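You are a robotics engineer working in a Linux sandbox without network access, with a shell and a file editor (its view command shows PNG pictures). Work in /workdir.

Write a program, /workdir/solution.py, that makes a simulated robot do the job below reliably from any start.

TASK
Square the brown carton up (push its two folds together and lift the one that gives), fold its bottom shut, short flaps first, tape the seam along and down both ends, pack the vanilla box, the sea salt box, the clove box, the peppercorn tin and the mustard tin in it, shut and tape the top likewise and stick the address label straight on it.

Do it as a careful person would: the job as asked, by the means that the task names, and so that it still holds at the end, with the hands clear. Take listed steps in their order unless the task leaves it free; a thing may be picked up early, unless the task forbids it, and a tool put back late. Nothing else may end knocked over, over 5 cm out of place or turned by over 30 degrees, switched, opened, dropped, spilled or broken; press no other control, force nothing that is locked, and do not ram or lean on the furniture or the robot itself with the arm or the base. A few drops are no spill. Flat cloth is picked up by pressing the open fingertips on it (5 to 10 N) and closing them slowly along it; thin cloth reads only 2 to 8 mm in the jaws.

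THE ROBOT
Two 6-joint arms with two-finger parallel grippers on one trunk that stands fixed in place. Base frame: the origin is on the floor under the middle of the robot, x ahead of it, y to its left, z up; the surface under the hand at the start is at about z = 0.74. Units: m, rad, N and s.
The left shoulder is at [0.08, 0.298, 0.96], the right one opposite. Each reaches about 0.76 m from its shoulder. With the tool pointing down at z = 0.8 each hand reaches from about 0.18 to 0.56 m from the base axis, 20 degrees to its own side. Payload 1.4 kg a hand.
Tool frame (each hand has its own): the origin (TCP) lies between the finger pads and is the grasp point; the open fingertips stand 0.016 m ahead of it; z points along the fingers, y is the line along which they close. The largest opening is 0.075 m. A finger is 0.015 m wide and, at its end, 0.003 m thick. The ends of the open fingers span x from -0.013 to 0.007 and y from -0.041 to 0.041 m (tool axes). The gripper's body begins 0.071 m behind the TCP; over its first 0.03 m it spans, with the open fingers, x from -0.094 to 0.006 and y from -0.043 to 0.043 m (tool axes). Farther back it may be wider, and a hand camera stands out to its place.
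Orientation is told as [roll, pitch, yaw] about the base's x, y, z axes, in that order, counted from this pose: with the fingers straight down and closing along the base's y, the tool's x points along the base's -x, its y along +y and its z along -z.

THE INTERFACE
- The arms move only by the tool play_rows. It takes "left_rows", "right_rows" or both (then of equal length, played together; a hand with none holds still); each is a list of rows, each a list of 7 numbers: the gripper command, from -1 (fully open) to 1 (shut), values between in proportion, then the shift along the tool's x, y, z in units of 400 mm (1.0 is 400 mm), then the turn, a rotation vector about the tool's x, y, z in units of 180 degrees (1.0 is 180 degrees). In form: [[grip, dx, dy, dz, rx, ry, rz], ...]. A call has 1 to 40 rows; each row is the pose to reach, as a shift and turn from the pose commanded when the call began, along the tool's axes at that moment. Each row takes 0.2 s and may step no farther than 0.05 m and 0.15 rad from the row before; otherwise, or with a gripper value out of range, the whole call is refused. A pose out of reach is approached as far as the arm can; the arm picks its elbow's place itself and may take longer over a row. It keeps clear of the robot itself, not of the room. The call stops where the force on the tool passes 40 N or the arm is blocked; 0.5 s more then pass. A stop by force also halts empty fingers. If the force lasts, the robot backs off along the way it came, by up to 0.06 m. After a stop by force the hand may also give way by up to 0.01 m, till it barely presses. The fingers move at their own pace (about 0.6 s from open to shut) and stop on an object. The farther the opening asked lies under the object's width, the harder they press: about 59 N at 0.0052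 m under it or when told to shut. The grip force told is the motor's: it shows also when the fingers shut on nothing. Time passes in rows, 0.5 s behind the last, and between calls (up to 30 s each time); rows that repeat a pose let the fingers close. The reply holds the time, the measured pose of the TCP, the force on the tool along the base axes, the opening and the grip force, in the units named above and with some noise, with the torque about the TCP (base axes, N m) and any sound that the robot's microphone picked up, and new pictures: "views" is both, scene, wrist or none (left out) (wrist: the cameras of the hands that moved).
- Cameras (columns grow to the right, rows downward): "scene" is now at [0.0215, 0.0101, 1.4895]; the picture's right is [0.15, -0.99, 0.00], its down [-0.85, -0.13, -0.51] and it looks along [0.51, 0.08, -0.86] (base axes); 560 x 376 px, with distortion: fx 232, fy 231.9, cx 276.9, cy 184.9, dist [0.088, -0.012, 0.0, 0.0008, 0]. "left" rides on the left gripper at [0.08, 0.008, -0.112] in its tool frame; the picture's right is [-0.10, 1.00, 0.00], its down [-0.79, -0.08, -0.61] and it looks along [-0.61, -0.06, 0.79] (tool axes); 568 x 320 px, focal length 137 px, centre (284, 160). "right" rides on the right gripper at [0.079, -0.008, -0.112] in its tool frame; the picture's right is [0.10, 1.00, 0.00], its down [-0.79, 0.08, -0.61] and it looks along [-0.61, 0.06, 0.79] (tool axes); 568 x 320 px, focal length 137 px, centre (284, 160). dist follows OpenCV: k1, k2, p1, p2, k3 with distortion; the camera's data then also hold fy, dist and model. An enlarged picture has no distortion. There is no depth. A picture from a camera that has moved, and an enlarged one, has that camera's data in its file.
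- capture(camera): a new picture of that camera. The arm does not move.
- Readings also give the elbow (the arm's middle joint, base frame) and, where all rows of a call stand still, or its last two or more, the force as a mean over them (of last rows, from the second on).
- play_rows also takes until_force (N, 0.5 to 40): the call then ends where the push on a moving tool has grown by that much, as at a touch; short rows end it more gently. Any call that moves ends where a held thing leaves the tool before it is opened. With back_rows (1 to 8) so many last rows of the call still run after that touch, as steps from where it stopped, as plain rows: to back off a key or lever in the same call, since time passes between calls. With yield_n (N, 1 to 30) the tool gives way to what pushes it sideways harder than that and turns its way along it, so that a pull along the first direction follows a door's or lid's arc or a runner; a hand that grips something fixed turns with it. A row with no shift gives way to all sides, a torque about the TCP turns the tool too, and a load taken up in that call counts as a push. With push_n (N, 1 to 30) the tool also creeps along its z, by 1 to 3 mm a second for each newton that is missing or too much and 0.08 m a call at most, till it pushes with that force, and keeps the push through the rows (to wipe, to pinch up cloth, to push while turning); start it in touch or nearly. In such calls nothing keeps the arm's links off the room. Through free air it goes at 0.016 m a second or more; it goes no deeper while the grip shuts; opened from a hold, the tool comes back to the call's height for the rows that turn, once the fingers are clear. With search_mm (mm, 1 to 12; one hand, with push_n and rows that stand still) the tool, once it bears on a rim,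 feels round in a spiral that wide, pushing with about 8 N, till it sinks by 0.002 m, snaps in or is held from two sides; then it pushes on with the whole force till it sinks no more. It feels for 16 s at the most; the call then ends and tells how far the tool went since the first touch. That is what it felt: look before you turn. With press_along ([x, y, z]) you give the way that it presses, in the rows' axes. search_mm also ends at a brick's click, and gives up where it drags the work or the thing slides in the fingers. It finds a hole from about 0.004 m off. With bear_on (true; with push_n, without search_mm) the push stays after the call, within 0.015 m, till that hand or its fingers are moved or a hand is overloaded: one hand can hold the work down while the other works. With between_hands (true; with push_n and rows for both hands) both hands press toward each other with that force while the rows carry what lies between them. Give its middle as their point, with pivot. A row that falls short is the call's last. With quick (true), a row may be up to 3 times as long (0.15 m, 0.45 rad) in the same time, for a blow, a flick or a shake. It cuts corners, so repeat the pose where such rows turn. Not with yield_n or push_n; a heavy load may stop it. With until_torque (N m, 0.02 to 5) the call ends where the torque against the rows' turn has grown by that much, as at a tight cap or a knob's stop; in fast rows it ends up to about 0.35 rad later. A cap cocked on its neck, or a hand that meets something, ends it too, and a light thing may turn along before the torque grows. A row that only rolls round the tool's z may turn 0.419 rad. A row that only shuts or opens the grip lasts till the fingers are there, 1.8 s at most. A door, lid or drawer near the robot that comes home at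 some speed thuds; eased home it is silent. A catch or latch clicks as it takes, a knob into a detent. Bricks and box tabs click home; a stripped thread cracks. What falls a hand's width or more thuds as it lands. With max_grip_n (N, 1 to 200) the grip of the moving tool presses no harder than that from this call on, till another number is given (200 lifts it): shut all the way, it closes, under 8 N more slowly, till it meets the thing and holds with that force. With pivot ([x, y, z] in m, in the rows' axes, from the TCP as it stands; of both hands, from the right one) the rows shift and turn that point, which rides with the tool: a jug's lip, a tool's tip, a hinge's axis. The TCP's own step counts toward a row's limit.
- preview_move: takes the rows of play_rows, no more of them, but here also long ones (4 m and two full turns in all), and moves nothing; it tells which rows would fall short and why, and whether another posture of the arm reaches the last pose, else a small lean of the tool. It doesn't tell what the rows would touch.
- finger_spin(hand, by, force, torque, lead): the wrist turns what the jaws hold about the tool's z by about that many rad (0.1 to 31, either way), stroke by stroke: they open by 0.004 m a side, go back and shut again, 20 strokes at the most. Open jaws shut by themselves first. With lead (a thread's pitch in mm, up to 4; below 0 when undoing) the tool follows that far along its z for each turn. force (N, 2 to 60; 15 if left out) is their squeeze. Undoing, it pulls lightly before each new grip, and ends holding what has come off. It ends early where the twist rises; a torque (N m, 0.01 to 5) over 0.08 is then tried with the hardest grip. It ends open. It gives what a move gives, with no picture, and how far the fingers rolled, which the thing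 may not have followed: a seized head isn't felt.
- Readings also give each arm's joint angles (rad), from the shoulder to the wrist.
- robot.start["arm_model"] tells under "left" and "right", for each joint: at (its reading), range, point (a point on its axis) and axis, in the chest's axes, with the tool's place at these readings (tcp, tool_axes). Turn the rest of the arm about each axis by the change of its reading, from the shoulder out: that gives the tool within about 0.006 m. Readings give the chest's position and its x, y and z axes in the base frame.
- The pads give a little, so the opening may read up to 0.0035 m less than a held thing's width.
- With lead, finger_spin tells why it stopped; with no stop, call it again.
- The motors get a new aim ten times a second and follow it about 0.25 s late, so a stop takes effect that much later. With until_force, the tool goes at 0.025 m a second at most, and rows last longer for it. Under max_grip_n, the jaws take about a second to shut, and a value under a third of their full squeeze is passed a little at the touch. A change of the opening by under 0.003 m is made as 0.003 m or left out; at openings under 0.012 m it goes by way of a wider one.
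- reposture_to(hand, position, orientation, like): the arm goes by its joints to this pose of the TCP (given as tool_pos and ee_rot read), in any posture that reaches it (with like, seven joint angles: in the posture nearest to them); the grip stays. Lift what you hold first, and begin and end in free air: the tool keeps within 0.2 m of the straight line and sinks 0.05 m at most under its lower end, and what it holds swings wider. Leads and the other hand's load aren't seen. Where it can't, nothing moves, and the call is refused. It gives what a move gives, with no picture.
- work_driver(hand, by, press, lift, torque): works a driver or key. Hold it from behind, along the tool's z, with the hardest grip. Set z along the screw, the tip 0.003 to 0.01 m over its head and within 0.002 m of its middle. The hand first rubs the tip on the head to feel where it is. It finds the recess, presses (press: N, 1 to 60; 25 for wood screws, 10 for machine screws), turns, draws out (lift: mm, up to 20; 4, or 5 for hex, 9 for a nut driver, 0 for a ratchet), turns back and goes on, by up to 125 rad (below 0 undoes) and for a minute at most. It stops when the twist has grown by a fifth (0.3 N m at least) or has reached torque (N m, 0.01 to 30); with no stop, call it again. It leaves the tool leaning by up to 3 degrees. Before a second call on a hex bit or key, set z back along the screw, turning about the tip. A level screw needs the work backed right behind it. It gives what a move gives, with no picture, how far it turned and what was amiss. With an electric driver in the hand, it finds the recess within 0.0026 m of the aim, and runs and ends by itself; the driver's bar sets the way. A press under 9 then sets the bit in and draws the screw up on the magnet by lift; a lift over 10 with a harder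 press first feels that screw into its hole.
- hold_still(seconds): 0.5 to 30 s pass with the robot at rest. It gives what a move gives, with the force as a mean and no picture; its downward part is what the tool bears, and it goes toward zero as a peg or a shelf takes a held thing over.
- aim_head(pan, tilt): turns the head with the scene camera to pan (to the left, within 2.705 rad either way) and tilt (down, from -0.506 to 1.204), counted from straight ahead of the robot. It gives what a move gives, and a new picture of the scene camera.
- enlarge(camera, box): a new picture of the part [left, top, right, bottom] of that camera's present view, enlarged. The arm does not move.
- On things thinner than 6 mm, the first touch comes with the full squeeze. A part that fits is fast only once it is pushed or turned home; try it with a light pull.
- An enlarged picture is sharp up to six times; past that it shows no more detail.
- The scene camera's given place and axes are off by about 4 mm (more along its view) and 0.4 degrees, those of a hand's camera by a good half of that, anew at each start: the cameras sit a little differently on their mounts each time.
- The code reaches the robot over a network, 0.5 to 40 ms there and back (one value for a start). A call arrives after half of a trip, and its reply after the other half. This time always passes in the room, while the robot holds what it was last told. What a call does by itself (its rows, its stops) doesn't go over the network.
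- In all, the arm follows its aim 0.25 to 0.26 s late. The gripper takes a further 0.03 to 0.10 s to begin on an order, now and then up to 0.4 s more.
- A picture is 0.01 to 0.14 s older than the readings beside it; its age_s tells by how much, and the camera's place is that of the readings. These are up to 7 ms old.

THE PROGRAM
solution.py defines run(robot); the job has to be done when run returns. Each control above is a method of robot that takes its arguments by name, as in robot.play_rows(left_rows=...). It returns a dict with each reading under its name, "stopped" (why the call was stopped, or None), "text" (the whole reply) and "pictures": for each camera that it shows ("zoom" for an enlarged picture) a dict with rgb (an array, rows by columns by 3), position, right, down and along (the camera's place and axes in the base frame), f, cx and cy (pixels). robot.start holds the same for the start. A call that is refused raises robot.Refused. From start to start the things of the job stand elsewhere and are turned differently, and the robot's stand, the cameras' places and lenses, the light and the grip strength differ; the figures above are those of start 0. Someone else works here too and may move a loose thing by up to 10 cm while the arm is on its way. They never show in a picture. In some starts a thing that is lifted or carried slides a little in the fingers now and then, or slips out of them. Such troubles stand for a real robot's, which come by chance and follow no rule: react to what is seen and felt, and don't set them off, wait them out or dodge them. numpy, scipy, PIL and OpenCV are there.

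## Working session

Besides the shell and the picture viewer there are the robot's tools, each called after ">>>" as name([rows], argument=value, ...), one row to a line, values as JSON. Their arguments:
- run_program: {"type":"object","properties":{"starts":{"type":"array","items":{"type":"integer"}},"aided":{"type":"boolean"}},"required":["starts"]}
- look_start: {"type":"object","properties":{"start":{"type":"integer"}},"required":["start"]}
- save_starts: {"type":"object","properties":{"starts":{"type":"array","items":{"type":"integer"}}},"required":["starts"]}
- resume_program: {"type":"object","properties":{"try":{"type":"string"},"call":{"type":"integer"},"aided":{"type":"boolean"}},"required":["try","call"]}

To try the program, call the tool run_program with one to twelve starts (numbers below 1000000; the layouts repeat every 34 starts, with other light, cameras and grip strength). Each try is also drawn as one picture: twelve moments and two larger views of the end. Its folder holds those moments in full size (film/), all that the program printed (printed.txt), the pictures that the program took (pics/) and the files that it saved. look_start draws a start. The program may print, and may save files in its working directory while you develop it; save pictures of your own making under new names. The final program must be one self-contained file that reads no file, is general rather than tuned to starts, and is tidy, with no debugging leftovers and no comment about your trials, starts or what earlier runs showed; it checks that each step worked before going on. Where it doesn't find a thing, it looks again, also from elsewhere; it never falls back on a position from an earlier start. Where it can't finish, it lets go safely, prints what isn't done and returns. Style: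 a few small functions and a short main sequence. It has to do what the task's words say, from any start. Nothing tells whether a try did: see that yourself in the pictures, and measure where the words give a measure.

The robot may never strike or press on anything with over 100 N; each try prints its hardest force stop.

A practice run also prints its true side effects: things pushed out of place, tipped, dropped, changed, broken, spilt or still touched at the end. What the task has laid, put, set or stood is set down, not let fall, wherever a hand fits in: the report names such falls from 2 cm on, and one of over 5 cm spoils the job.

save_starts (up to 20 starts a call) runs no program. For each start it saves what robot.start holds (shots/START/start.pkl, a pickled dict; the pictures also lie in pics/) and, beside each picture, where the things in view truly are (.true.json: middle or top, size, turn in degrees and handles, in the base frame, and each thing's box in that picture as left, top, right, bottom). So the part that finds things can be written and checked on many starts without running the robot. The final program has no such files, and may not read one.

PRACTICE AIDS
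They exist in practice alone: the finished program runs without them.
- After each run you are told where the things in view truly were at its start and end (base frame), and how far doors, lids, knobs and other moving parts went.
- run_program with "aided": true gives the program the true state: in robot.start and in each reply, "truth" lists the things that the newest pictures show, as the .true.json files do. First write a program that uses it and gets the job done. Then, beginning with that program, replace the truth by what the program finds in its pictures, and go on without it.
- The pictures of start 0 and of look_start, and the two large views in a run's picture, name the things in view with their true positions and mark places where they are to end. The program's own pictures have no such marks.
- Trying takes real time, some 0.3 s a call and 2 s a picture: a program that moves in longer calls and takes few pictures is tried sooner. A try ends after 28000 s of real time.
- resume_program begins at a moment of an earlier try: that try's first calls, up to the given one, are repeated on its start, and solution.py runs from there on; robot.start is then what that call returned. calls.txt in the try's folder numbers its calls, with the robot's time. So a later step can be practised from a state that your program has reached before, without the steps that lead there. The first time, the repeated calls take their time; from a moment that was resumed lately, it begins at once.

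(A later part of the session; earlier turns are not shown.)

```bash
cd /workdir && for s in 44 55 62 63; do echo == $s; awk '/ shut_top/{f=1} f' runs/056_start$s/log.txt | cut -c1-210 | head -44; done
```

```text
== 44
#357 915s shut_top
 #357 915s fold_short_flaps 132 30
  #357 915s steer [0.44  0.095 0.   ]
   #359 919s carton [ 0.409  0.083 -6.495] sh92.4 high [  2. -28.   0. -24.] met0.95  TRUE[0.411 0.086 0.793] y-6.6 up+z tilt0 sh92.5 bot ?,?,?,? top 1,-29,-2,-24
   #359 919s spin [0.44  0.095 0.974] .
    #365 932s end spin TRUE[0.432 0.096 0.792] y-3.0 up+z tilt0 sh92.5 bot 90,90,?,90 top 1,-22,?,-3
   #368 937s carton [ 0.429  0.093 -3.081] sh92.6 high [  2. -21.   0.  -3.] met0.96  TRUE[0.432 0.096 0.793] y-3.0 up+z tilt0 sh92.5 bot ?,?,?,? top 1,-22,-2,-3
   #368 937s end steer TRUE[0.432 0.096 0.793] y-3.0 up+z tilt0 sh92.5 bot ?,?,?,? top 1,-22,-2,-3
  #377 984s end fold_short_flaps TRUE[0.432 0.096 0.792] y-3.0 up+z tilt0 sh92.5 bot ?,?,?,90 top 1,80,-1,80
 #377 984s fold_long_flaps .
  #377 984s steer [ 0.49  0.05 65.  ]
   #380 990s carton [ 0.429  0.093 -3.183] sh92.5 high [ 2. 75. -1. 75.] met0.93  TRUE[0.432 0.096 0.792] y-3.1 up+z tilt0 sh92.5 bot ?,90,?,? top 1,80,-1,?
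   #380 990s spin [ 0.478  0.058 52.   ] .
    #386 1003s end spin TRUE[0.468 0.049 0.792] y40.5 up+z tilt0 sh92.5 bot ?,90,?,90 top 1,80,-1,80
   #389 1010s carton [ 0.467  0.048 40.33 ] sh92.1 high [ 2. 75. -2. 75.] met0.93  TRUE[0.468 0.049 0.792] y40.4 up+z tilt0 sh92.5 bot ?,90,?,? top 1,80,-1,?
   #389 1010s spin [ 0.49  0.05 65.  ] .
    #395 1023s end spin TRUE[0.492 0.054 0.792] y62.1 up+z tilt0 sh92.5 bot 90,?,90,? top 1,80,1,80
   #398 1029s carton [ 0.492  0.053 62.259] sh92.5 high [ 2. 75. -1. 75.] met0.93  TRUE[0.492 0.054 0.792] y62.1 up+z tilt0 sh92.5 bot ?,90,?,? top 1,80,1,?
   #398 1029s end steer TRUE[0.492 0.054 0.792] y62.1 up+z tilt0 sh92.5 bot ?,90,?,? top 1,80,1,?
  #398 1029s fold_in_turn .
   #421 1058s STOP stopped in row 1 (right hand): the arm was blocked (hand on something outside); the commanded pose is now the measured one
   #421 1058s FAILED fold_in_turn stopped in row 1 (right hand): the arm was blocked (hand on something outside); the commanded pose is now the measured one
   #421 1058s end fold_in_turn TRUE[0.507 0.056 0.793] y104.6 up+z tilt0 sh90.3 bot 90,90,?,? top 4,80,7,80
  #422 1062s FAILED fold_long_flaps stopped in row 1 (right hand): the arm was blocked (hand on something outside); the commanded pose is now the measured one
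  #422 1062s end fold_long_flaps TRUE[0.506 0.056 0.792] y104.2 up+z tilt0 sh90.3 bot ?,90,?,? top 4,80,5,80
 #422 1062s Trying again: stopped in row 1 (right hand): the arm was blocked (hand on something outside); the commanded pose is now the measured one
 #422 1062s let_go False
  #425 1068s end let_go TRUE[0.506 0.056 0.793] y104.2 up+z tilt0 sh90.3 bot 90,?,?,? top 4,80,5,80
 #425 1068s fold_long_flaps .
  #425 1068s steer [ 0.49  0.05 65.  ]
   #426 1068s carton [ 0.505  0.049 99.729] sh92.3 high [-0. 75.  5. 75.] met0.42  TRUE[0.506 0.056 0.793] y104.2 up+z tilt0 sh90.3 bot 90,?,?,? top 4,80,5,80
   #429 1073s seek cart [  0.501   0.057 104.556]
   #430 1073s carton [  0.505   0.057 104.316] sh90.5 high [ 1. 75.  4. 75.] met0.91  
   #430 1073s spin [ 0.49  0.05 65.  ] .
    #437 1090s end spin TRUE[0.489 0.047 0.792] y68.7 up+z tilt0 sh90.3 bot 90,?,90,? top 4,80,5,80
   #440 1095s carton [ 0.487  0.047 68.821] sh90.7 high [ 5. 75.  4. 75.] met0.95  TRUE[0.489 0.047 0.792] y68.7 up+z tilt0 sh90.3 bot ?,90,?,? top 4,80,5,?
   #440 1095s end steer TRUE[0.489 0.047 0.792] y68.7 up+z tilt0 sh90.3 bot ?,90,?,? top 4,80,5,?
  #440 1095s fold_in_turn .
   #459 1120s FAILED fold_in_turn the left hand is held up
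   #459 1120s end fold_in_turn TRUE[0.504 0.053 0.793] y96.4 up+z tilt0 sh90.1 bot 90,90,?,? top 20,81,20,81
  #460 1124s FAILED fold_long_flaps the left hand is held up
  #460 1124s end fold_long_flaps TRUE[0.507 0.049 0.792] y97.2 up+z tilt0 sh90.1 bot ?,90,?,? top 8,80,6,80
 #460 1124s Trying again: the left hand is held up
 #460 1124s let_go False
== 55
#364 900s shut_top
 #364 900s fold_short_flaps 132 30
  #364 900s steer [0.425 0.    0.   ]
   #366 903s carton [ 0.418 -0.01  -0.025] sh91.5 high [  1. -25.   0. -27.] met0.95  TRUE[ 0.42  -0.006  0.793] y-0.1 up+z tilt0 sh91.7 bot ?,?,?,? top 0,-26,-1,-27
   #366 903s end steer TRUE[ 0.42  -0.006  0.793] y-0.1 up+z tilt0 sh91.7 bot ?,?,?,? top 0,-26,-1,-27
  #375 951s end fold_short_flaps TRUE[ 0.421 -0.006  0.792] y-0.3 up+z tilt0 sh91.7 bot ?,90,?,? top 0,80,-1,80
 #375 951s fold_long_flaps .
  #375 951s steer [ 0.49   0.015 65.   ]
   #378 957s carton [ 0.418 -0.009 -0.16 ] sh91.5 high [ 1. 75. -0. 75.] met0.89  TRUE[ 0.42  -0.006  0.792] y-0.3 up+z tilt0 sh91.7 bot ?,?,?,? top 0,80,-1,80
   #378 957s spin [ 0.476  0.01  52.   ] .
    #384 970s end spin TRUE[0.468 0.    0.792] y39.5 up+z tilt0 sh91.7 bot ?,90,?,90 top 0,80,?,80
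   #387 977s carton [ 0.465 -0.002 39.478] sh91.0 high [ 2. 75. -2. 75.] met0.89  TRUE[0.468 0.    0.792] y39.4 up+z tilt0 sh91.7 bot ?,?,?,? top 0,80,-1,80
   #387 977s spin [ 0.49   0.015 65.   ] .
    #393 990s end spin TRUE[0.488 0.02  0.792] y57.5 up+z tilt0 sh91.7 bot 90,?,90,? top 2,80,-1,80
   #396 996s carton [ 0.486  0.018 57.268] sh90.8 high [ 3. 75. -2. 75.] met0.88  TRUE[0.489 0.02  0.792] y57.5 up+z tilt0 sh91.7 bot ?,90,?,? top 2,80,-1,?
   #396 996s spin [ 0.49   0.015 65.   ] .
    #402 1009s end spin TRUE[0.488 0.019 0.792] y59.6 up+z tilt0 sh91.7 bot 90,?,90,? top 2,80,-1,80
   #405 1015s carton [ 0.486  0.017 59.235] sh90.8 high [ 3. 75. -2. 75.] met0.87  TRUE[0.489 0.019 0.792] y59.7 up+z tilt0 sh91.7 bot ?,90,?,? top 2,80,-1,?
   #405 1015s end steer TRUE[0.489 0.019 0.792] y59.7 up+z tilt0 sh91.7 bot ?,90,?,? top 2,80,-1,?
  #405 1015s fold_in_turn .
   #423 1039s FAILED fold_in_turn the left hand is held up
   #423 1039s end fold_in_turn TRUE[0.497 0.022 0.792] y79.9 up+z tilt0 sh90.4 bot 90,90,?,? top 25,84,20,82
  #424 1042s FAILED fold_long_flaps the left hand is held up
  #424 1042s end fold_long_flaps TRUE[0.497 0.016 0.792] y82.7 up+z tilt0 sh90.4 bot ?,?,90,? top 11,80,6,80
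 #424 1042s Trying again: the left hand is held up
 #424 1042s let_go False
  #427 1048s end let_go TRUE[0.497 0.016 0.793] y82.7 up+z tilt0 sh90.4 bot ?,90,?,? top 11,80,6,?
 #427 1048s fold_long_flaps .
  #427 1048s steer [ 0.49   0.015 65.   ]
   #428 1048s carton [ 0.492  0.014 82.654] sh89.7 high [11. 75.  5. 75.] met0.82  TRUE[0.497 0.016 0.793] y82.7 up+z tilt0 sh90.4 bot ?,90,?,? top 11,80,6,?
   #428 1048s spin [ 0.49   0.015 65.   ] .
    #434 1060s end spin TRUE[0.499 0.012 0.793] y76.6 up+z tilt0 sh90.4 bot 90,?,90,? top 11,80,6,80
   #437 1066s carton [ 0.494  0.011 76.323] sh88.7 high [11. 75.  5. 75.] met0.81  TRUE[0.499 0.012 0.793] y76.6 up+z tilt0 sh90.4 bot ?,90,?,? top 11,80,6,?
   #437 1066s spin [ 0.49   0.015 65.   ] .
    #443 1078s end spin TRUE[0.499 0.014 0.793] y74.6 up+z tilt0 sh90.4 bot 90,?,90,? top 11,80,6,80
   #446 1084s carton [ 0.495  0.012 74.55 ] sh88.6 high [11. 75.  5. 75.] met0.81  TRUE[0.5   0.014 0.793] y74.6 up+z tilt0 sh90.4 bot ?,90,?,? top 11,80,6,?
   #446 1084s spin [ 0.49   0.015 65.   ] .
    #452 1097s end spin TRUE[0.5   0.014 0.793] y74.6 up+z tilt0 sh90.4 bot 90,?,90,? top 11,80,6,80
   #455 1103s carton [ 0.495  0.012 74.346] sh88.5 high [11. 75.  5. 75.] met0.82  TRUE[0.501 0.014 0.793] y74.6 up+z tilt0 sh90.4 bot ?,90,?,? top 11,80,6,?
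   #455 1103s spin [ 0.49   0.015 65.   ] .
    #461 1115s end spin TRUE[0.5   0.013 0.793] y74.0 up+z tilt0 sh90.4 bot 90,?,90,? top 11,80,6,80
   #464 1121s carton [ 0.495  0.011 73.773] sh88.4 high [11. 75.  5. 75.] met0.81  TRUE[0.5   0.013 0.793] y74.0 up+z tilt0 sh90.4 bot ?,90,?,? top 11,80,6,?
   #464 1121s spin [ 0.49   0.015 65.   ] .
    #470 1133s end spin TRUE[0.501 0.013 0.792] y74.0 up+z tilt0 sh90.4 bot 90,?,90,? top 11,80,6,80
== 62
#350 883s shut_top
 #350 883s fold_short_flaps 132 30
  #350 883s steer [0.4  0.04 0.  ]
   #352 886s carton [ 0.384  0.033 -1.17 ] sh90.4 high [  1. -26.   0. -25.] met0.98  TRUE[0.384 0.032 0.793] y-1.9 up+z tilt0 sh90.4 bot ?,90,?,? top 1,-27,-2,-25
   #352 886s end steer TRUE[0.384 0.032 0.793] y-1.9 up+z tilt0 sh90.4 bot ?,90,?,? top 1,-27,-2,-25
  #361 933s end fold_short_flaps TRUE[0.384 0.033 0.792] y-1.8 up+z tilt0 sh90.4 bot ?,?,?,90 top 1,80,-1,80
 #361 933s fold_long_flaps .
  #361 933s steer [ 0.465 -0.005 65.   ]
   #364 939s carton [ 0.384  0.033 -1.286] sh90.3 high [ 1. 75. -1. 75.] met0.95  TRUE[0.384 0.032 0.792] y-1.8 up+z tilt0 sh90.4 bot ?,90,?,? top 1,80,-1,80
   #364 939s spin [ 0.449  0.003 52.   ] .
    #370 953s end spin TRUE[ 0.444 -0.006  0.792] y43.5 up+z tilt0 sh90.4 bot ?,90,?,90 top 1,80,?,80
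   #373 959s carton [ 0.444 -0.004 43.915] sh89.7 high [ 1. 75. -0. 75.] met0.90  TRUE[ 0.444 -0.006  0.792] y43.4 up+z tilt0 sh90.4 bot ?,?,?,? top 1,80,-1,80
   #373 959s spin [ 0.465 -0.005 65.   ] .
    #379 972s end spin TRUE[ 0.461 -0.002  0.792] y53.9 up+z tilt0 sh90.4 bot 90,?,90,? top 2,80,-1,80
   #382 978s carton [ 0.461  0.    54.355] sh89.0 high [ 1. 75. -0. 75.] met0.83  TRUE[ 0.461 -0.002  0.792] y54.0 up+z tilt0 sh90.4 bot ?,90,?,? top 2,80,-1,80
   #382 978s spin [ 0.465 -0.005 65.   ] .
    #388 990s end spin TRUE[ 0.462 -0.003  0.792] y53.5 up+z tilt0 sh90.4 bot 90,?,90,? top 2,80,-1,80
   #391 996s carton [ 0.461 -0.    53.85 ] sh89.0 high [ 1. 75. -0. 75.] met0.83  TRUE[ 0.462 -0.003  0.792] y53.5 up+z tilt0 sh90.4 bot ?,90,?,? top 2,80,-1,80
   #391 996s spin [ 0.465 -0.005 65.   ] .
    #397 1009s end spin TRUE[ 0.462 -0.003  0.792] y53.4 up+z tilt0 sh90.4 bot 90,?,90,? top 2,80,-1,80
   #400 1014s carton [ 0.461 -0.001 53.902] sh89.0 high [ 1. 75. -0. 75.] met0.84  TRUE[ 0.462 -0.004  0.792] y53.4 up+z tilt0 sh90.4 bot ?,90,?,? top 2,80,-1,80
   #400 1014s spin [ 0.465 -0.005 65.   ] .
    #406 1027s end spin TRUE[ 0.463 -0.003  0.792] y52.9 up+z tilt0 sh90.4 bot 90,?,90,? top 1,80,-1,80
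   #409 1033s carton [ 0.462 -0.    53.303] sh89.0 high [ 1. 75. -0. 75.] met0.84  TRUE[ 0.463 -0.003  0.792] y52.9 up+z tilt0 sh90.4 bot ?,?,?,? top 1,80,-1,80
   #409 1033s spin [ 0.465 -0.005 65.   ] .
    #415 1045s end spin TRUE[ 0.463 -0.003  0.792] y52.8 up+z tilt0 sh90.4 bot 90,?,90,? top 1,80,-1,80
   #415 1045s FAILED steer the carton does not turn into place
   #415 1045s end steer TRUE[ 0.463 -0.003  0.792] y52.8 up+z tilt0 sh90.4 bot 90,?,90,? top 1,80,-1,80
  #415 1045s FAILED fold_long_flaps the carton does not turn into place
  #415 1045s end fold_long_flaps TRUE[ 0.463 -0.003  0.792] y52.8 up+z tilt0 sh90.4 bot 90,?,90,? top 1,80,-1,80
 #415 1045s Trying again: the carton does not turn into place
 #415 1045s let_go False
  #418 1052s end let_go TRUE[ 0.463 -0.003  0.792] y52.7 up+z tilt0 sh90.4 bot ?,90,?,? top 1,80,-1,80
 #418 1052s fold_long_flaps .
  #418 1052s steer [ 0.465 -0.005 65.   ]
   #419 1052s carton [ 0.462 -0.    53.156] sh89.1 high [ 1. 75. -0. 75.] met0.84  TRUE[ 0.463 -0.003  0.792] y52.7 up+z tilt0 sh90.4 bot ?,90,?,? top 1,80,-1,80
   #419 1052s spin [ 0.465 -0.005 65.   ] .
    #425 1064s end spin TRUE[ 0.462 -0.004  0.792] y53.0 up+z tilt0 sh90.4 bot 90,?,90,? top 1,80,-1,80
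   #428 1070s carton [ 0.462 -0.001 53.336] sh89.0 high [ 1. 75. -0. 75.] met0.84  TRUE[ 0.462 -0.004  0.792] y53.0 up+z tilt0 sh90.4 bot ?,?,?,? top 1,80,-1,80
   #428 1070s spin [ 0.465 -0.005 65.   ] .
    #434 1082s end spin TRUE[ 0.463 -0.004  0.792] y52.8 up+z tilt0 sh90.4 bot 90,?,90,? top 1,80,-1,80
   #437 1088s carton [ 0.462 -0.001 53.181] sh89.0 high [ 1. 75. -0. 75.] met0.85  TRUE[ 0.463 -0.004  0.792] y52.8 up+z tilt0 sh90.4 bot ?,90,?,? top 1,80,-1,80
   #437 1088s spin [ 0.465 -0.005 65.   ] .
    #443 1101s end spin TRUE[ 0.463 -0.004  0.792] y52.6 up+z tilt0 sh90.4 bot 90,?,90,? top 1,80,-1,80
== 63
#344 872s shut_top
 #344 872s fold_short_flaps 132 30
  #344 872s steer [0.425 0.    0.   ]
   #346 874s carton [ 0.411 -0.015  0.966] sh91.4 high [ -1. -26.   0. -26.] met0.98  TRUE[ 0.413 -0.017  0.792] y1.0 up+z tilt0 sh91.4 bot ?,?,?,? top -0,-26,1,-25
   #346 874s end steer TRUE[ 0.413 -0.017  0.792] y1.0 up+z tilt0 sh91.4 bot ?,?,?,? top -0,-26,1,-25
  #355 922s end fold_short_flaps TRUE[ 0.413 -0.017  0.792] y1.0 up+z tilt0 sh91.4 bot ?,90,?,? top -0,80,0,80
 #355 922s fold_long_flaps .
  #355 922s steer [ 0.49  0.   65.  ]
   #358 928s carton [ 0.411 -0.015  0.88 ] sh91.4 high [-1. 76.  0. 76.] met0.92  TRUE[ 0.413 -0.017  0.792] y1.0 up+z tilt0 sh91.4 bot ?,?,?,? top -0,80,0,80
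   #358 928s spin [ 0.474 -0.003 52.   ] .
    #364 942s end spin TRUE[ 0.465 -0.019  0.792] y42.2 up+z tilt0 sh91.4 bot 90,90,?,90 top -0,80,?,80
   #367 948s carton [ 0.463 -0.017 41.984] sh91.4 high [-0. 76.  0. 76.] met0.94  TRUE[ 0.465 -0.019  0.792] y42.1 up+z tilt0 sh91.4 bot ?,?,?,? top -0,80,0,80
   #367 948s spin [ 0.49  0.   65.  ] .
    #373 961s end spin TRUE[ 0.488 -0.     0.792] y59.2 up+z tilt0 sh91.4 bot 90,?,90,? top 2,80,0,80
   #376 967s carton [ 0.486  0.003 59.041] sh91.0 high [ 1. 76.  0. 76.] met0.91  TRUE[0.488 0.    0.792] y59.2 up+z tilt0 sh91.4 bot ?,?,?,? top 2,80,0,80
   #376 967s end steer TRUE[0.488 0.    0.792] y59.2 up+z tilt0 sh91.4 bot ?,?,?,? top 2,80,0,80
  #376 967s fold_in_turn .
   #403 998s end fold_in_turn TRUE[0.502 0.012 0.792] y112.9 up+z tilt0 sh90.3 bot ?,90,90,? top 4,80,17,81
  #406 1034s end fold_long_flaps TRUE[ 0.529 -0.001  0.792] y98.6 up+z tilt0 sh90.4 bot ?,90,?,? top 2,79,6,79
 #406 1034s end shut_top TRUE[ 0.529 -0.001  0.792] y98.6 up+z tilt0 sh90.4 bot ?,90,?,? top 2,79,6,79
#406 1034s tape_seam
 #406 1034s carry_gun tape gun [ 0.5  -0.48 40.  ]
  #406 1034s end carry_gun TRUE[ 0.529 -0.001  0.792] y98.6 up+z tilt0 sh90.4 bot ?,90,?,? top 2,79,6,79
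 #406 1034s steer [ 0.49  0.   65.  ]
  #409 1039s carton [ 0.471 -0.007 75.235] sh91.1 high [54. 76. 54. 76.] met0.14  TRUE[ 0.53  -0.001  0.793] y98.5 up+z tilt0 sh90.4 bot ?,90,?,? top 2,79,6,?
  #412 1043s seek cart [ 0.526  0.004 98.897]
  #413 1043s carton [ 0.529  0.003 98.8  ] sh90.0 high [54. 76. 54. 76.] met0.63  
  #413 1043s spin [ 0.49  0.   65.  ] .
   #421 1060s end spin TRUE[ 0.509 -0.006  0.792] y78.3 up+z tilt0 sh90.4 bot 90,?,90,? top 2,79,6,79
  #424 1066s carton [ 0.508 -0.003 78.278] sh90.8 high [54. 76. 54. 76.] met0.54  TRUE[ 0.509 -0.007  0.792] y78.4 up+z tilt0 sh90.4 bot ?,90,?,? top 2,79,6,?
  #428 1071s seek cart [ 0.506 -0.005 78.438]
  #429 1071s carton [ 0.508 -0.003 78.284] sh90.7 high [54. 76. 54. 76.] met0.52  
  #429 1071s FAILED steer the carton does not look as it should
  #429 1071s end steer 
 #429 1071s FAILED tape_seam the carton does not look as it should
 #429 1071s end tape_seam 
#429 1071s Stopped: the carton does not look as it should. Not done: taping its top, putting the tape gun back, sticking the label on.
#429 1071s let_go
 #432 1078s end let_go TRUE[ 0.509 -0.007  0.792] y78.4 up+z tilt0 sh90.4 bot ?,90,?,? top 2,79,6,?
#432 1078s END cpu 69 TRUE[ 0.509 -0.007  0.792] y78.4 up+z tilt0 sh90.4 bot ?,90,?,? top 2,79,6,?
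```

```bash
cd /workdir; awk -F'[# ]' '$2>=377 && $2<=406' runs/056_start63/moves.txt | sed 's/bot [^ ]* //; s/up+z tilt0 //' | cut -c1-230; echo; awk '/ shut_top/{f=1} f' runs/056_start52/log.txt | cut -c1-170 | grep -v "carton \[" | head -24
```

```text
#377 971s 13 rows L[0.328 0.309 1.026] e[0 1 0] w0 R[ 0.477 -0.016  0.903] e[ 1 -2  1] w75 F[2 0 1] F[0 1 0] TRUE[0.488 0.    0.792] y59.3 sh91.4 top 2,80,0,80
#378 974s 13 rows L[0.463 0.141 0.904] e[-2  3 -1] w0 R[ 0.477 -0.016  0.903] e[ 1 -2  0] w75 F[-4 -1  0] F[0 1 1] TRUE[0.488 0.    0.792] y59.3 sh91.4 top 2,80,0,80
#379 975s 2 rows L[0.464 0.137 0.905] e[-1 -2  0] w0 R[ 0.477 -0.014  0.901] e[ 1  0 -1] w75 F[-4  0  0] F[-3 -2 -1] TRUE[0.488 0.    0.792] y59.3 sh91.4 top 2,80,0,80
#380 977s 10 rows L[0.464 0.137 0.905] e[ 0 -2  0] w0 R[ 0.469 -0.031  0.834] e[3 0 4] w75 F[-4 -1  0] F[0 1 6] TRUE[0.488 0.    0.792] y59.2 sh91.4 top 2,96,-4,94
#381 978s 2 rows L[0.451 0.115 0.905] e[0 0 0] w0 R[ 0.469 -0.031  0.834] e[3 0 4] w75 F[5 3 1] F[-1  1  6] TRUE[0.488 0.    0.793] y59.1 sh91.4 top 6,96,-3,94
#382 979s 1 rows L[0.444 0.103 0.908] e[-1 -3  3] w0 R[ 0.467 -0.033  0.834] e[ 2 -2  3] w75 F[5 4 2] F[-1 -1  6] TRUE[ 0.487 -0.001  0.795] y59.2 up+z tilt2 sh91.4 top 12,97,-0,95
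#383 980s 1 rows L[0.427 0.089 0.903] e[-13  -8  -1] w0 R[ 0.465 -0.036  0.829] e[-1 -5 -1] w75 F[4 2 0] F[-1  0  4] TRUE[ 0.477 -0.015  0.793] y67.3 sh91.4 top 9,100,0,98
#384 981s 1 rows L[0.435 0.087 0.899] e[-1 -1 -2] w0 R[ 0.465 -0.036  0.829] e[-1 -5 -1] w75 F[4 2 1] F[-1  0  4] TRUE[ 0.477 -0.015  0.792] y67.3 sh91.4 top 8,100,0,98
#385 981s 1 rows L[0.437 0.085 0.895] e[6 3 0] w0 R[ 0.465 -0.036  0.829] e[-1 -5 -1] w75 F[6 4 2] F[0 0 4] TRUE[ 0.477 -0.015  0.792] y67.3 sh91.4 top 10,100,0,98
#386 982s 1 rows L[0.429 0.077 0.885] e[ 2  1 -3] w0 R[ 0.465 -0.037  0.828] e[-1 -6 -2] w75 F[0 3 2] F[1 0 4] TRUE[ 0.473 -0.023  0.792] y72.1 sh91.4 top 8,101,0,98
#387 984s 8 rows L[0.427 0.075 0.885] e[ 0 -1 -3] w0 R[ 0.471 -0.027  0.939] e[ 3  0 -4] w75 F[1 2 3] F[-2 -1 -1] TRUE[ 0.472 -0.026  0.792] y73.8 sh91.4 top 4,80,0,80
#388 986s 6 rows L[0.427 0.075 0.885] e[ 0 -1 -3] w0 R[ 0.439 -0.086  0.912] e[7 1 7] w75 F[1 1 1] F[0 0 2] TRUE[ 0.472 -0.026  0.792] y73.9 sh91.4 top 4,80,1,80
#389 987s 2 rows L[0.427 0.075 0.884] e[ 0 -1 -3] w0 R[ 0.439 -0.085  0.91 ] e[7 2 5] w75 F[1 2 1] F[2 0 2] TRUE[ 0.472 -0.026  0.792] y74.0 sh91.4 top 4,80,2,80
#390 989s 5 rows L[0.423 0.077 0.883] e[-4  1 -5] w0 R[ 0.477 -0.048  0.912] e[18 -5  9] w75 F[1 2 2] F[ 2 -5  3] TRUE[ 0.49  -0.007  0.793] y89.2 sh91.4 top 8,80,8,80
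#391 989s 1 rows L[0.42  0.075 0.877] e[-4  4 -3] w0 R[ 0.477 -0.047  0.912] e[18 -4  9] w75 F[0 6 5] F[ 0 -5  3] TRUE[ 0.489 -0.007  0.792] y90.2 sh91.4 top 8,80,8,80
#392 990s 1 rows L[0.42  0.074 0.868] e[-3  6 -3] w0 R[ 0.477 -0.047  0.912] e[19 -4  9] w75 F[0 5 5] F[ 1 -4  2] TRUE[ 0.489 -0.007  0.793] y91.5 sh91.4 top 8,80,8,80
#393 991s 1 rows L[0.42  0.071 0.863] e[-1  6  0] w0 R[ 0.479 -0.047  0.913] e[20 -4 10] w75 F[0 6 6] F[ 2 -4  1] TRUE[ 0.489 -0.009  0.793] y92.8 sh91.4 top 8,80,8,80
#394 992s 1 rows L[0.422 0.07  0.854] e[1 5 0] w0 R[ 0.48  -0.048  0.913] e[22 -5 10] w75 F[0 6 5] F[ 0 -4  2] TRUE[ 0.49  -0.011  0.793] y94.0 sh91.4 top 7,80,9,80
#395 992s 1 rows L[0.423 0.069 0.847] e[2 5 2] w0 R[ 0.481 -0.048  0.914] e[23 -5 11] w75 F[-4  7  6] F[ 0 -5  3] TRUE[ 0.49  -0.012  0.793] y94.8 sh91.4 top 6,80,9,80
#396 993s 1 rows L[0.423 0.069 0.844] e[ 2  4 -1] w0 R[ 0.486 -0.045  0.913] e[23 -9 13] w75 F[-1  6  5] F[ 2 -4  4] TRUE[ 0.493 -0.01   0.793] y97.4 sh91.4 top 4,80,9,80
#397 994s 2 rows L[0.423 0.069 0.844] e[ 2  4 -1] w0 R[ 0.484 -0.036  0.911] e[18 -7 17] w75 F[-1  6  4] F[ 0 -7  9] TRUE[ 0.494 -0.008  0.792] y98.5 sh90.7 top 4,80,14,81
#398 995s 1 rows L[0.423 0.069 0.843] e[ 2  4 -2] w0 R[ 0.487 -0.032  0.905] e[17 -8 18] w75 F[-2  5  4] F[-1 -8 12] TRUE[ 0.495 -0.007  0.792] y99.7 sh90.3 top 4,80,17,81
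#399 996s 1 rows L[0.42  0.07  0.842] e[ 0  5 -3] w0 R[ 0.483 -0.036  0.874] e[ 11 -16  -6] w75 F[-3  8  7] F[ 4 -8  7] TRUE[0.499 0.001 0.792] y105.5 sh90.3 top 4,80,17,81
#400 996s 1 rows L[0.419 0.07  0.841] e[-2  5 -4] w0 R[ 0.475 -0.042  0.856] e[  1 -25 -16] w75 F[-1  8  6] F[  1 -12  10] TRUE[0.498 0.003 0.792] y106.5 sh90.3 top 4,80,17,81
#401 997s 1 rows L[0.417 0.071 0.84 ] e[-4  6 -5] w0 R[ 0.484 -0.033  0.855] e[  8 -19  -7] w75 F[-2  7  6] F[  3 -10   5] TRUE[0.501 0.009 0.792] y111.0 sh90.3 top 4,80,17,81
#402 998s 1 rows L[0.417 0.071 0.84 ] e[-4  6 -5] w0 R[ 0.486 -0.031  0.855] e[  9 -18   0] w75 F[-2  7  6] F[  1 -11   9] TRUE[0.502 0.011 0.792] y112.2 sh90.3 top 4,80,17,81
#403 998s 1 rows L[0.417 0.071 0.84 ] e[-4  6 -5] w0 R[ 0.487 -0.03   0.854] e[ 11 -16   8] w75 F[-2  7  6] F[ -1 -12  11] TRUE[0.502 0.012 0.792] y112.9 sh90.3 top 4,80,17,81
#404 1000s 3 rows L[0.406 0.077 0.82 ] e[-14  12 -25] w0 R[ 0.487 -0.033  0.843] e[ 11 -20  -3] w75 F[-1  1  2] F[ 1 -4 11] TRUE[0.503 0.017 0.793] y113.6 sh90.3 top 2,89,14,?
#406 1034s 14 rows L[0.524 0.065 0.941] e[ 2  2 -2] w0 R[ 0.448 -0.058  0.935] e[-2 -2 -8] w75 F[-8  0 -1] F[ 2  2 -1] TRUE[ 0.529 -0.001  0.792] y98.6 sh90.4 top 2,79,6,79

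#388 947s shut_top
 #388 947s fold_short_flaps 132 30
  #388 947s steer [0.39 0.07 0.  ]
   #390 950s spin [0.39  0.07  0.805] .
    #396 963s end spin TRUE[0.396 0.076 0.792] y0.5 up+z tilt0 sh91.3 bot ?,90,?,90 top 1,-17,?,-11
   #399 968s end steer TRUE[0.396 0.076 0.793] y0.4 up+z tilt0 sh91.3 bot ?,?,?,? top 1,-17,-2,-11
  #408 1016s end fold_short_flaps TRUE[0.396 0.076 0.792] y0.4 up+z tilt0 sh91.3 bot ?,?,?,90 top 1,80,-1,80
 #408 1016s fold_long_flaps .
  #408 1016s steer [ 0.455  0.025 68.   ]
   #411 1022s spin [ 0.438  0.036 52.   ] .
    #417 1036s end spin TRUE[0.44  0.029 0.792] y41.9 up+z tilt0 sh91.3 bot ?,90,?,90 top 1,80,?,80
   #420 1042s spin [ 0.455  0.025 68.   ] .
    #426 1055s end spin TRUE[0.467 0.032 0.792] y60.6 up+z tilt0 sh91.4 bot 90,?,90,? top 2,80,1,80
   #429 1060s spin [ 0.455  0.025 68.   ] .
    #435 1073s end spin TRUE[0.466 0.032 0.793] y63.1 up+z tilt0 sh91.4 bot 90,?,90,? top 2,80,2,80
   #438 1079s end steer TRUE[0.466 0.032 0.793] y63.1 up+z tilt0 sh91.4 bot ?,90,?,? top 2,80,2,?
  #438 1079s fold_in_turn .
   #465 1109s end fold_in_turn TRUE[0.466 0.03  0.792] y63.9 up+z tilt0 sh90.8 bot ?,90,90,? top 90,90,87,90
  #468 1143s end fold_long_flaps TRUE[0.466 0.03  0.792] y63.9 up+z tilt0 sh90.8 bot ?,?,90,? top 53,88,53,88
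 #468 1143s end shut_top TRUE[0.466 0.03  0.792] y63.9 up+z tilt0 sh90.8 bot ?,?,90,? top 53,88,53,88
#468 1143s tape_seam
 #468 1143s carry_gun tape gun [ 0.44 -0.4  50.  ]
  #468 1143s end carry_gun TRUE[0.466 0.03  0.792] y63.9 up+z tilt0 sh90.8 bot ?,?,90,? top 53,88,53,88
 #468 1143s steer [ 0.455  0.025 68.   ]
```

```bash
cd /workdir && f(){ awk -F'[# ]' -v a=$2 -v b=$3 '$2>=a && $2<=b' runs/056_start$1/moves.txt | sed 's/bot [^ ]* //; s/up+z tilt0 //; s/ rows//; s/ w[0-9]*//g; s/TRUE//' | cut -c1-200; }; echo 52; f 52 441 466; echo 55; f 55 408 423
```

```text
52
#441 1086s 2 L[0.426 0.161 0.905] e[1 0 0] R[0.447 0.009 0.901] e[ 0  0 -1] F[ 3  1 -2] F[4 1 2] [0.466 0.032 0.793] y63.1 sh91.4 top 2,80,2,80
#442 1088s 10 L[0.426 0.161 0.905] e[1 0 0] R[ 0.442 -0.006  0.845] e[ 5  2 14] F[3 1 0] F[ 2  2 12] [0.466 0.032 0.793] y63.0 sh91.4 top 1,86,-1,84
#443 1089s 2 L[0.41  0.137 0.907] e[-3  1  1] R[ 0.442 -0.006  0.844] e[ 5  2 14] F[4 3 0] F[ 0  2 11] [0.466 0.032 0.793] y63.0 sh91.4 top 5,86,-1,84
#444 1090s 1 L[0.406 0.127 0.908] e[-3  0  2] R[ 0.442 -0.006  0.844] e[ 5  2 14] F[1 3 0] F[ 0  2 11] [0.466 0.031 0.794] y63.0 up+z tilt1 sh91.4 top 10,86,1,84
#445 1091s 1 L[0.401 0.118 0.907] e[-3  0  3] R[ 0.442 -0.006  0.844] e[ 5  2 14] F[4 5 2] F[ 0  1 12] [0.465 0.031 0.795] y63.0 up+z tilt2 sh91.4 top 16,87,2,84
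#446 1092s 1 L[0.397 0.11  0.903] e[-3  1  3] R[ 0.443 -0.006  0.844] e[ 5  2 14] F[5 6 3] F[ 0  1 10] [0.466 0.031 0.794] y63.1 up+z tilt2 sh91.4 top 24,87,2,84
#447 1092s 1 L[0.396 0.104 0.895] e[0 2 0] R[ 0.443 -0.005  0.844] e[ 6  3 14] F[2 6 3] F[-1  2 11] [0.466 0.03  0.793] y63.9 up+z tilt1 sh90.9 top 31,86,1,84
#448 1093s 1 L[0.393 0.098 0.889] e[1 2 1] R[ 0.443 -0.005  0.844] e[ 6  3 14] F[0 4 5] F[ 0  2 10] [0.466 0.03  0.793] y63.9 sh90.8 top 40,87,1,85
#449 1095s 8 L[0.393 0.097 0.889] e[1 1 1] R[ 0.441 -0.008  0.935] e[ 1 -3 -7] F[2 4 5] F[-1 -1 -2] [0.466 0.029 0.793] y63.9 sh90.8 top 40,87,-1,85
#450 1097s 6 L[0.393 0.097 0.889] e[1 1 1] R[ 0.409 -0.068  0.906] e[ 1 -2  1] F[2 4 4] F[0 0 2] [0.465 0.029 0.793] y64.0 sh90.8 top 40,87,-1,85
#451 1098s 2 L[0.393 0.097 0.889] e[1 1 1] R[ 0.405 -0.065  0.902] e[-3  1 -3] F[2 4 4] F[-1 -1  1] [0.466 0.029 0.793] y64.1 sh90.8 top 40,87,-1,85
#452 1100s 5 L[0.393 0.098 0.887] e[1 2 0] R[ 0.427 -0.019  0.9  ] e[-4  2 -3] F[1 4 5] F[ 1 -4  2] [0.466 0.03  0.793] y64.1 sh90.8 top 40,87,22,85
#453 1100s 1 L[0.39  0.092 0.881] e[0 1 1] R[ 0.427 -0.019  0.9  ] e[-4  2 -3] F[-2  2  5] F[-1 -4  2] [0.466 0.03  0.793] y64.1 sh90.8 top 50,88,22,86
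#454 1101s 1 L[0.388 0.087 0.874] e[-1  0  2] R[ 0.427 -0.019  0.9  ] e[-4  2 -3] F[0 3 6] F[-2 -5  2] [0.466 0.03  0.793] y63.9 sh90.8 top 58,88,22,87
#455 1102s 1 L[0.386 0.083 0.864] e[-1 -2  1] R[ 0.427 -0.019  0.9  ] e[-4  2 -3] F[1 1 6] F[-3 -4  3] [0.466 0.03  0.793] y64.0 sh90.8 top 68,89,22,88
#456 1102s 1 L[0.385 0.085 0.852] e[-1  1 -2] R[ 0.427 -0.018  0.901] e[-4  3 -2] F[0 1 7] F[-1 -4  2] [0.466 0.03  0.793] y63.9 up+z tilt1 sh90.8 top 80,89,22,89
#457 1103s 1 L[0.388 0.086 0.843] e[ 2  2 -2] R[ 0.427 -0.018  0.901] e[-4  3 -2] F[0 0 6] F[-2 -4  2] [0.466 0.03  0.793] y64.0 up+z tilt1 sh90.8 top 89,90,22,90
#458 1104s 1 L[0.388 0.086 0.843] e[ 2  2 -2] R[ 0.431 -0.01   0.899] e[-5  3  0] F[0 0 6] F[-1 -4  3] [0.466 0.031 0.794] y63.8 up+z tilt2 sh90.8 top 90,90,27,90
#459 1105s 1 L[0.388 0.086 0.843] e[ 2  2 -2] R[ 0.434 -0.005  0.895] e[-5  2  1] F[0 1 6] F[-2 -4  5] [0.466 0.031 0.794] y63.8 up+z tilt1 sh90.8 top 90,90,33,90
#460 1106s 1 L[0.388 0.086 0.843] e[ 2  2 -2] R[ 0.437 -0.     0.888] e[-4  1  1] F[-1  0  6] F[-2 -3  5] [0.466 0.031 0.793] y63.8 up+z tilt1 sh90.8 top 90,90,42,90
#461 1106s 1 L[0.389 0.087 0.843] e[ 2  2 -2] R[0.44  0.005 0.879] e[-4  1  0] F[-1  0  5] F[-3 -2  6] [0.466 0.031 0.793] y64.0 sh90.8 top 89,90,52,90
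#462 1107s 1 L[0.389 0.087 0.843] e[ 2  3 -2] R[0.443 0.007 0.87 ] e[-3  0 -1] F[0 0 6] F[-2 -2  5] [0.466 0.03  0.792] y63.9 sh90.8 top 89,90,61,90
#463 1108s 1 L[0.389 0.087 0.842] e[ 2  3 -3] R[0.446 0.009 0.861] e[-1  0 -2] F[-1  1  6] F[-2 -1  4] [0.466 0.03  0.792] y63.8 sh90.8 top 89,90,71,90
#464 1108s 1 L[0.389 0.087 0.842] e[ 2  3 -3] R[0.456 0.005 0.856] e[ 9 -6  2] F[0 1 6] F[-1 -2  5] [0.466 0.03  0.792] y63.9 sh90.8 top 90,90,78,90
#465 1109s 1 L[0.389 0.087 0.842] e[ 2  3 -3] R[0.453 0.007 0.846] e[ 6 -4  0] F[-1  0  6] F[ 0 -1  7] [0.466 0.03  0.792] y63.9 sh90.8 top 90,90,87,90
#466 1110s 1 L[0.386 0.086 0.841] e[ 0  2 -4] R[0.443 0.01  0.841] e[-4  0 -5] F[-1  1  7] F[0 0 7] [0.466 0.03  0.792] y63.9 sh90.8 top 90,90,90,90
55
#408 1022s 2 L[0.462 0.152 0.905] e[-1 -1  0] R[ 0.476 -0.001  0.904] e[ 0 -1  1] F[-3 -1  0] F[-4 -3 -1] [0.488 0.019 0.792] y59.6 sh91.7 top 2,80,-1,80
#409 1025s 10 L[0.463 0.152 0.905] e[-1 -1  0] R[ 0.469 -0.019  0.832] e[ 3 -2  2] F[-3  0  0] F[0 0 5] [0.488 0.019 0.792] y59.6 sh91.7 top 1,96,-4,95
#410 1026s 2 L[0.449 0.128 0.905] e[-1 -1 -1] R[ 0.468 -0.019  0.832] e[ 3 -2  2] F[1 4 0] F[1 1 6] [0.488 0.019 0.793] y59.5 up+z tilt1 sh91.7 top 6,96,-4,95
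#411 1026s 1 L[0.443 0.118 0.908] e[-1 -2  3] R[ 0.467 -0.02   0.832] e[ 2 -3  1] F[0 4 0] F[2 2 6] [0.487 0.018 0.795] y59.4 up+z tilt2 sh91.7 top 10,97,-0,96
#412 1027s 1 L[0.433 0.108 0.907] e[-6 -3  3] R[ 0.466 -0.022  0.831] e[ 1 -5  0] F[3 5 2] F[1 1 6] [0.483 0.014 0.795] y62.0 up+z tilt2 sh91.7 top 13,98,1,97
#413 1028s 1 L[0.432 0.104 0.904] e[-2  1  3] R[ 0.466 -0.022  0.831] e[ 1 -5  0] F[2 5 3] F[0 0 6] [0.482 0.014 0.795] y62.4 up+z tilt2 sh91.7 top 17,98,0,97
#414 1029s 1 L[0.431 0.098 0.896] e[1 3 1] R[ 0.468 -0.023  0.831] e[ 2 -5  0] F[4 4 4] F[0 0 5] [0.481 0.011 0.793] y63.3 sh91.7 top 22,97,-1,96
#415 1029s 1 L[0.43  0.092 0.889] e[4 3 2] R[ 0.468 -0.023  0.831] e[ 2 -5  0] F[2 5 4] F[-1  1  7] [0.481 0.011 0.793] y63.2 sh91.7 top 28,97,-1,96
#416 1032s 8 L[0.427 0.089 0.888] e[ 0 -1  1] R[ 0.47  -0.019  0.939] e[ 2 -6 -3] F[2 2 3] F[-1  0 -1] [ 0.477 -0.     0.793] y69.7 sh91.7 top 15,85,-1,80
#417 1034s 7 L[0.427 0.089 0.888] e[ 0 -1  0] R[ 0.438 -0.075  0.915] e[ 7  0 11] F[2 2 4] F[-1  0  4] [ 0.476 -0.     0.792] y69.6 sh91.7 top 15,85,3,80
#418 1034s 2 L[0.427 0.089 0.888] e[ 0 -1  0] R[ 0.439 -0.071  0.915] e[ 8  4 11] F[2 4 3] F[ 1 -2  6] [ 0.477 -0.     0.792] y69.6 sh91.7 top 15,85,6,80
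#419 1036s 5 L[0.432 0.097 0.886] e[ 6  8 -2] R[ 0.467 -0.042  0.913] e[  9 -12  10] F[-1  6  4] F[ -4 -11  10] [0.497 0.023 0.793] y79.5 sh90.4 top 20,82,16,80
#420 1037s 1 L[0.431 0.096 0.885] e[ 8 11  6] R[ 0.467 -0.041  0.913] e[  9 -12  10] F[0 9 7] F[-2 -9  8] [0.497 0.023 0.792] y79.5 sh90.4 top 20,82,17,81
#421 1037s 1 L[0.431 0.094 0.885] e[ 9 12 13] R[ 0.468 -0.041  0.913] e[ 10 -11  10] F[ 1 13 13] F[ -2 -11   7] [0.497 0.022 0.792] y79.7 sh90.4 top 21,83,18,81
#422 1038s 1 L[0.43  0.092 0.883] e[10 13 21] R[ 0.468 -0.04   0.912] e[ 10 -11   9] F[-3 16 20] F[-2 -9  8] [0.497 0.023 0.792] y79.8 sh90.3 top 23,83,19,82
#423 1039s 1 L[0.43  0.09  0.881] e[10 12 27] R[ 0.469 -0.038  0.912] e[11 -9  9] F[-2 17 23] F[ -2 -10   6] [0.497 0.022 0.792] y79.9 sh90.4 top 25,84,20,82
```

```bash
cd /workdir && grep -h "end fold_together\|FAILED fold_together\|end fold_in_turn" runs/056_start*/log.txt | sed 's/up+z tilt0 //' | cut -c1-150; grep -c "" runs/056_start*/log.txt | tr '\n' ' '; echo; grep -H "FAILED" runs/056_start*/log.txt | sed 's/runs.056_start//; s/.log.txt: */ /' | awk '{k=$1" "$2; if(!(k in s)){s[k]=1; print}}' | cut -c1-130
```

```text
   #190 485s end fold_together TRUE[0.489 0.047 0.866] y61.4 up-z tilt0 sh92.6 bot 90,92,90,93 top 3,?,?,?
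   #421 1058s end fold_in_turn TRUE[0.507 0.056 0.793] y104.6 sh90.3 bot 90,90,?,? top 4,80,7,80
   #459 1120s end fold_in_turn TRUE[0.504 0.053 0.793] y96.4 sh90.1 bot 90,90,?,? top 20,81,20,81
   #492 1173s end fold_in_turn TRUE[0.503 0.055 0.793] y96.0 sh90.1 bot 90,90,?,? top 21,82,20,82
   #525 1227s end fold_in_turn TRUE[0.504 0.053 0.793] y95.1 sh90.1 bot 90,90,?,? top 21,82,20,82
   #203 489s end fold_together TRUE[0.464 0.024 0.866] y63.5 up-z tilt0 sh92.1 bot 90,93,90,93 top 2,?,?,?
   #465 1109s end fold_in_turn TRUE[0.466 0.03  0.792] y63.9 sh90.8 bot ?,90,90,? top 90,90,87,90
   #176 443s end fold_together TRUE[0.492 0.008 0.866] y64.3 up-z tilt0 sh91.7 bot 88,93,90,93 top ?,?,2,?
   #423 1039s end fold_in_turn TRUE[0.497 0.022 0.792] y79.9 sh90.4 bot 90,90,?,? top 25,84,20,82
   #167 439s end fold_together TRUE[0.493 0.015 0.866] y61.1 up-z tilt0 sh92.6 bot 90,93,90,93 top 4,?,?,?
   #166 431s end fold_together TRUE[ 0.461 -0.011  0.866] y57.8 up-z tilt0 sh90.5 bot 89,93,90,93 top 3,?,?,?
   #146 398s end fold_together TRUE[ 0.489 -0.01   0.866] y61.0 up-z tilt0 sh91.4 bot 90,93,90,92 top 4,?,?,?
   #403 998s end fold_in_turn TRUE[0.502 0.012 0.792] y112.9 sh90.3 bot ?,90,90,? top 4,80,17,81
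   #180 464s end fold_together TRUE[0.466 0.001 0.866] y63.7 up-z tilt0 sh91.6 bot 87,94,90,93 top ?,?,2,?
   #186 475s end fold_together TRUE[0.451 0.003 0.866] y63.4 up-z tilt0 sh92.1 bot 90,93,90,93 top -0,?,?,?
runs/056_start44/log.txt:281 runs/056_start52/log.txt:300 runs/056_start55/log.txt:325 runs/056_start56/log.txt:82 runs/056_start57/log.txt:113 runs/056_start58/log.txt:57 runs/056_start59/log.txt:45 runs/056_start62/log.txt:306 runs/056_start63/log.txt:245 runs/056_start64/log.txt:54 runs/056_start65/log.txt:167 runs/056_start67/log.txt:219 
44 #101 216s FAILED open_tube the folds did not give
44 #421 1058s FAILED fold_in_turn stopped in row 1 (right hand): the arm was blocked (hand on something outside); the commanded po
44 #422 1062s FAILED fold_long_flaps stopped in row 1 (right hand): the arm was blocked (hand on something outside); the commanded
44 #459 1120s FAILED fold_in_turn the left hand is held up
44 #460 1124s FAILED fold_long_flaps the left hand is held up
44 #492 1173s FAILED fold_in_turn the left hand is held up
44 #493 1176s FAILED fold_long_flaps the left hand is held up
44 #525 1227s FAILED fold_in_turn the left hand is held up
44 #526 1230s FAILED fold_long_flaps the left hand is held up
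52 #303 754s FAILED pick the vanilla box is not where it was
55 #334 840s FAILED pick the mustard tin is not where it was
55 #345 860s FAILED pick the mustard tin is not where it was
55 #423 1039s FAILED fold_in_turn the left hand is held up
55 #424 1042s FAILED fold_long_flaps the left hand is held up
55 #479 1152s FAILED steer the carton does not turn into place
55 #534 1262s FAILED steer the carton does not turn into place
55 #589 1372s FAILED steer the carton does not turn into place
56 #42 92s FAILED pick the sea salt box is not where it was
56 #73 160s FAILED pick the left hand cannot reach [0.679 0.293 0.765]
56 #83 178s FAILED pick the vanilla box is not where it was
56 #93 195s FAILED pick the left hand cannot reach [0.678 0.289 0.765]
56 #103 213s FAILED pick the left hand cannot reach [0.679 0.292 0.765]
57 #204 550s FAILED finish_strip stopped in row 27 (right hand): the arm was blocked; the commanded pose is now the measured one
58 #41 98s FAILED pick the left hand cannot reach [0.737 0.366 0.77 ]
58 #52 117s FAILED pick the left hand cannot reach [0.736 0.37  0.77 ]
58 #63 137s FAILED pick the left hand cannot reach [0.737 0.367 0.77 ]
58 #74 156s FAILED pick the left hand cannot reach [0.739 0.367 0.77 ]
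59 #68 144s FAILED shift stopped in row 8 (right hand): the held thing left the tool; the commanded pose is now the measured one
59 #71 149s FAILED lay the clove box slipped from the hand
62 #415 1045s FAILED steer the carton does not turn into place
62 #470 1156s FAILED steer the carton does not turn into place
62 #525 1265s FAILED steer the carton does not turn into place
62 #580 1376s FAILED steer the carton does not turn into place
63 #303 791s FAILED pick the mustard tin is not where it was
63 #314 812s FAILED pick the mustard tin is not where it was
63 #325 832s FAILED pick the mustard tin is not where it was
63 #429 1071s FAILED steer the carton does not look as it should
64 #63 136s FAILED pick the hand did not get the sea salt box
65 #94 196s FAILED open_tube the folds did not give
65 #283 728s FAILED spread_short_flaps out of reach
65 #284 728s FAILED let_go stopped in row 1 (left hand): the arm was blocked (arm near the other arm); the commanded pose is now t
67 #368 920s FAILED pick stopped in row 3 (left hand): the held thing left the tool; the commanded pose is now the measured one
67 #371 925s FAILED lay the mustard tin slipped from the hand
```

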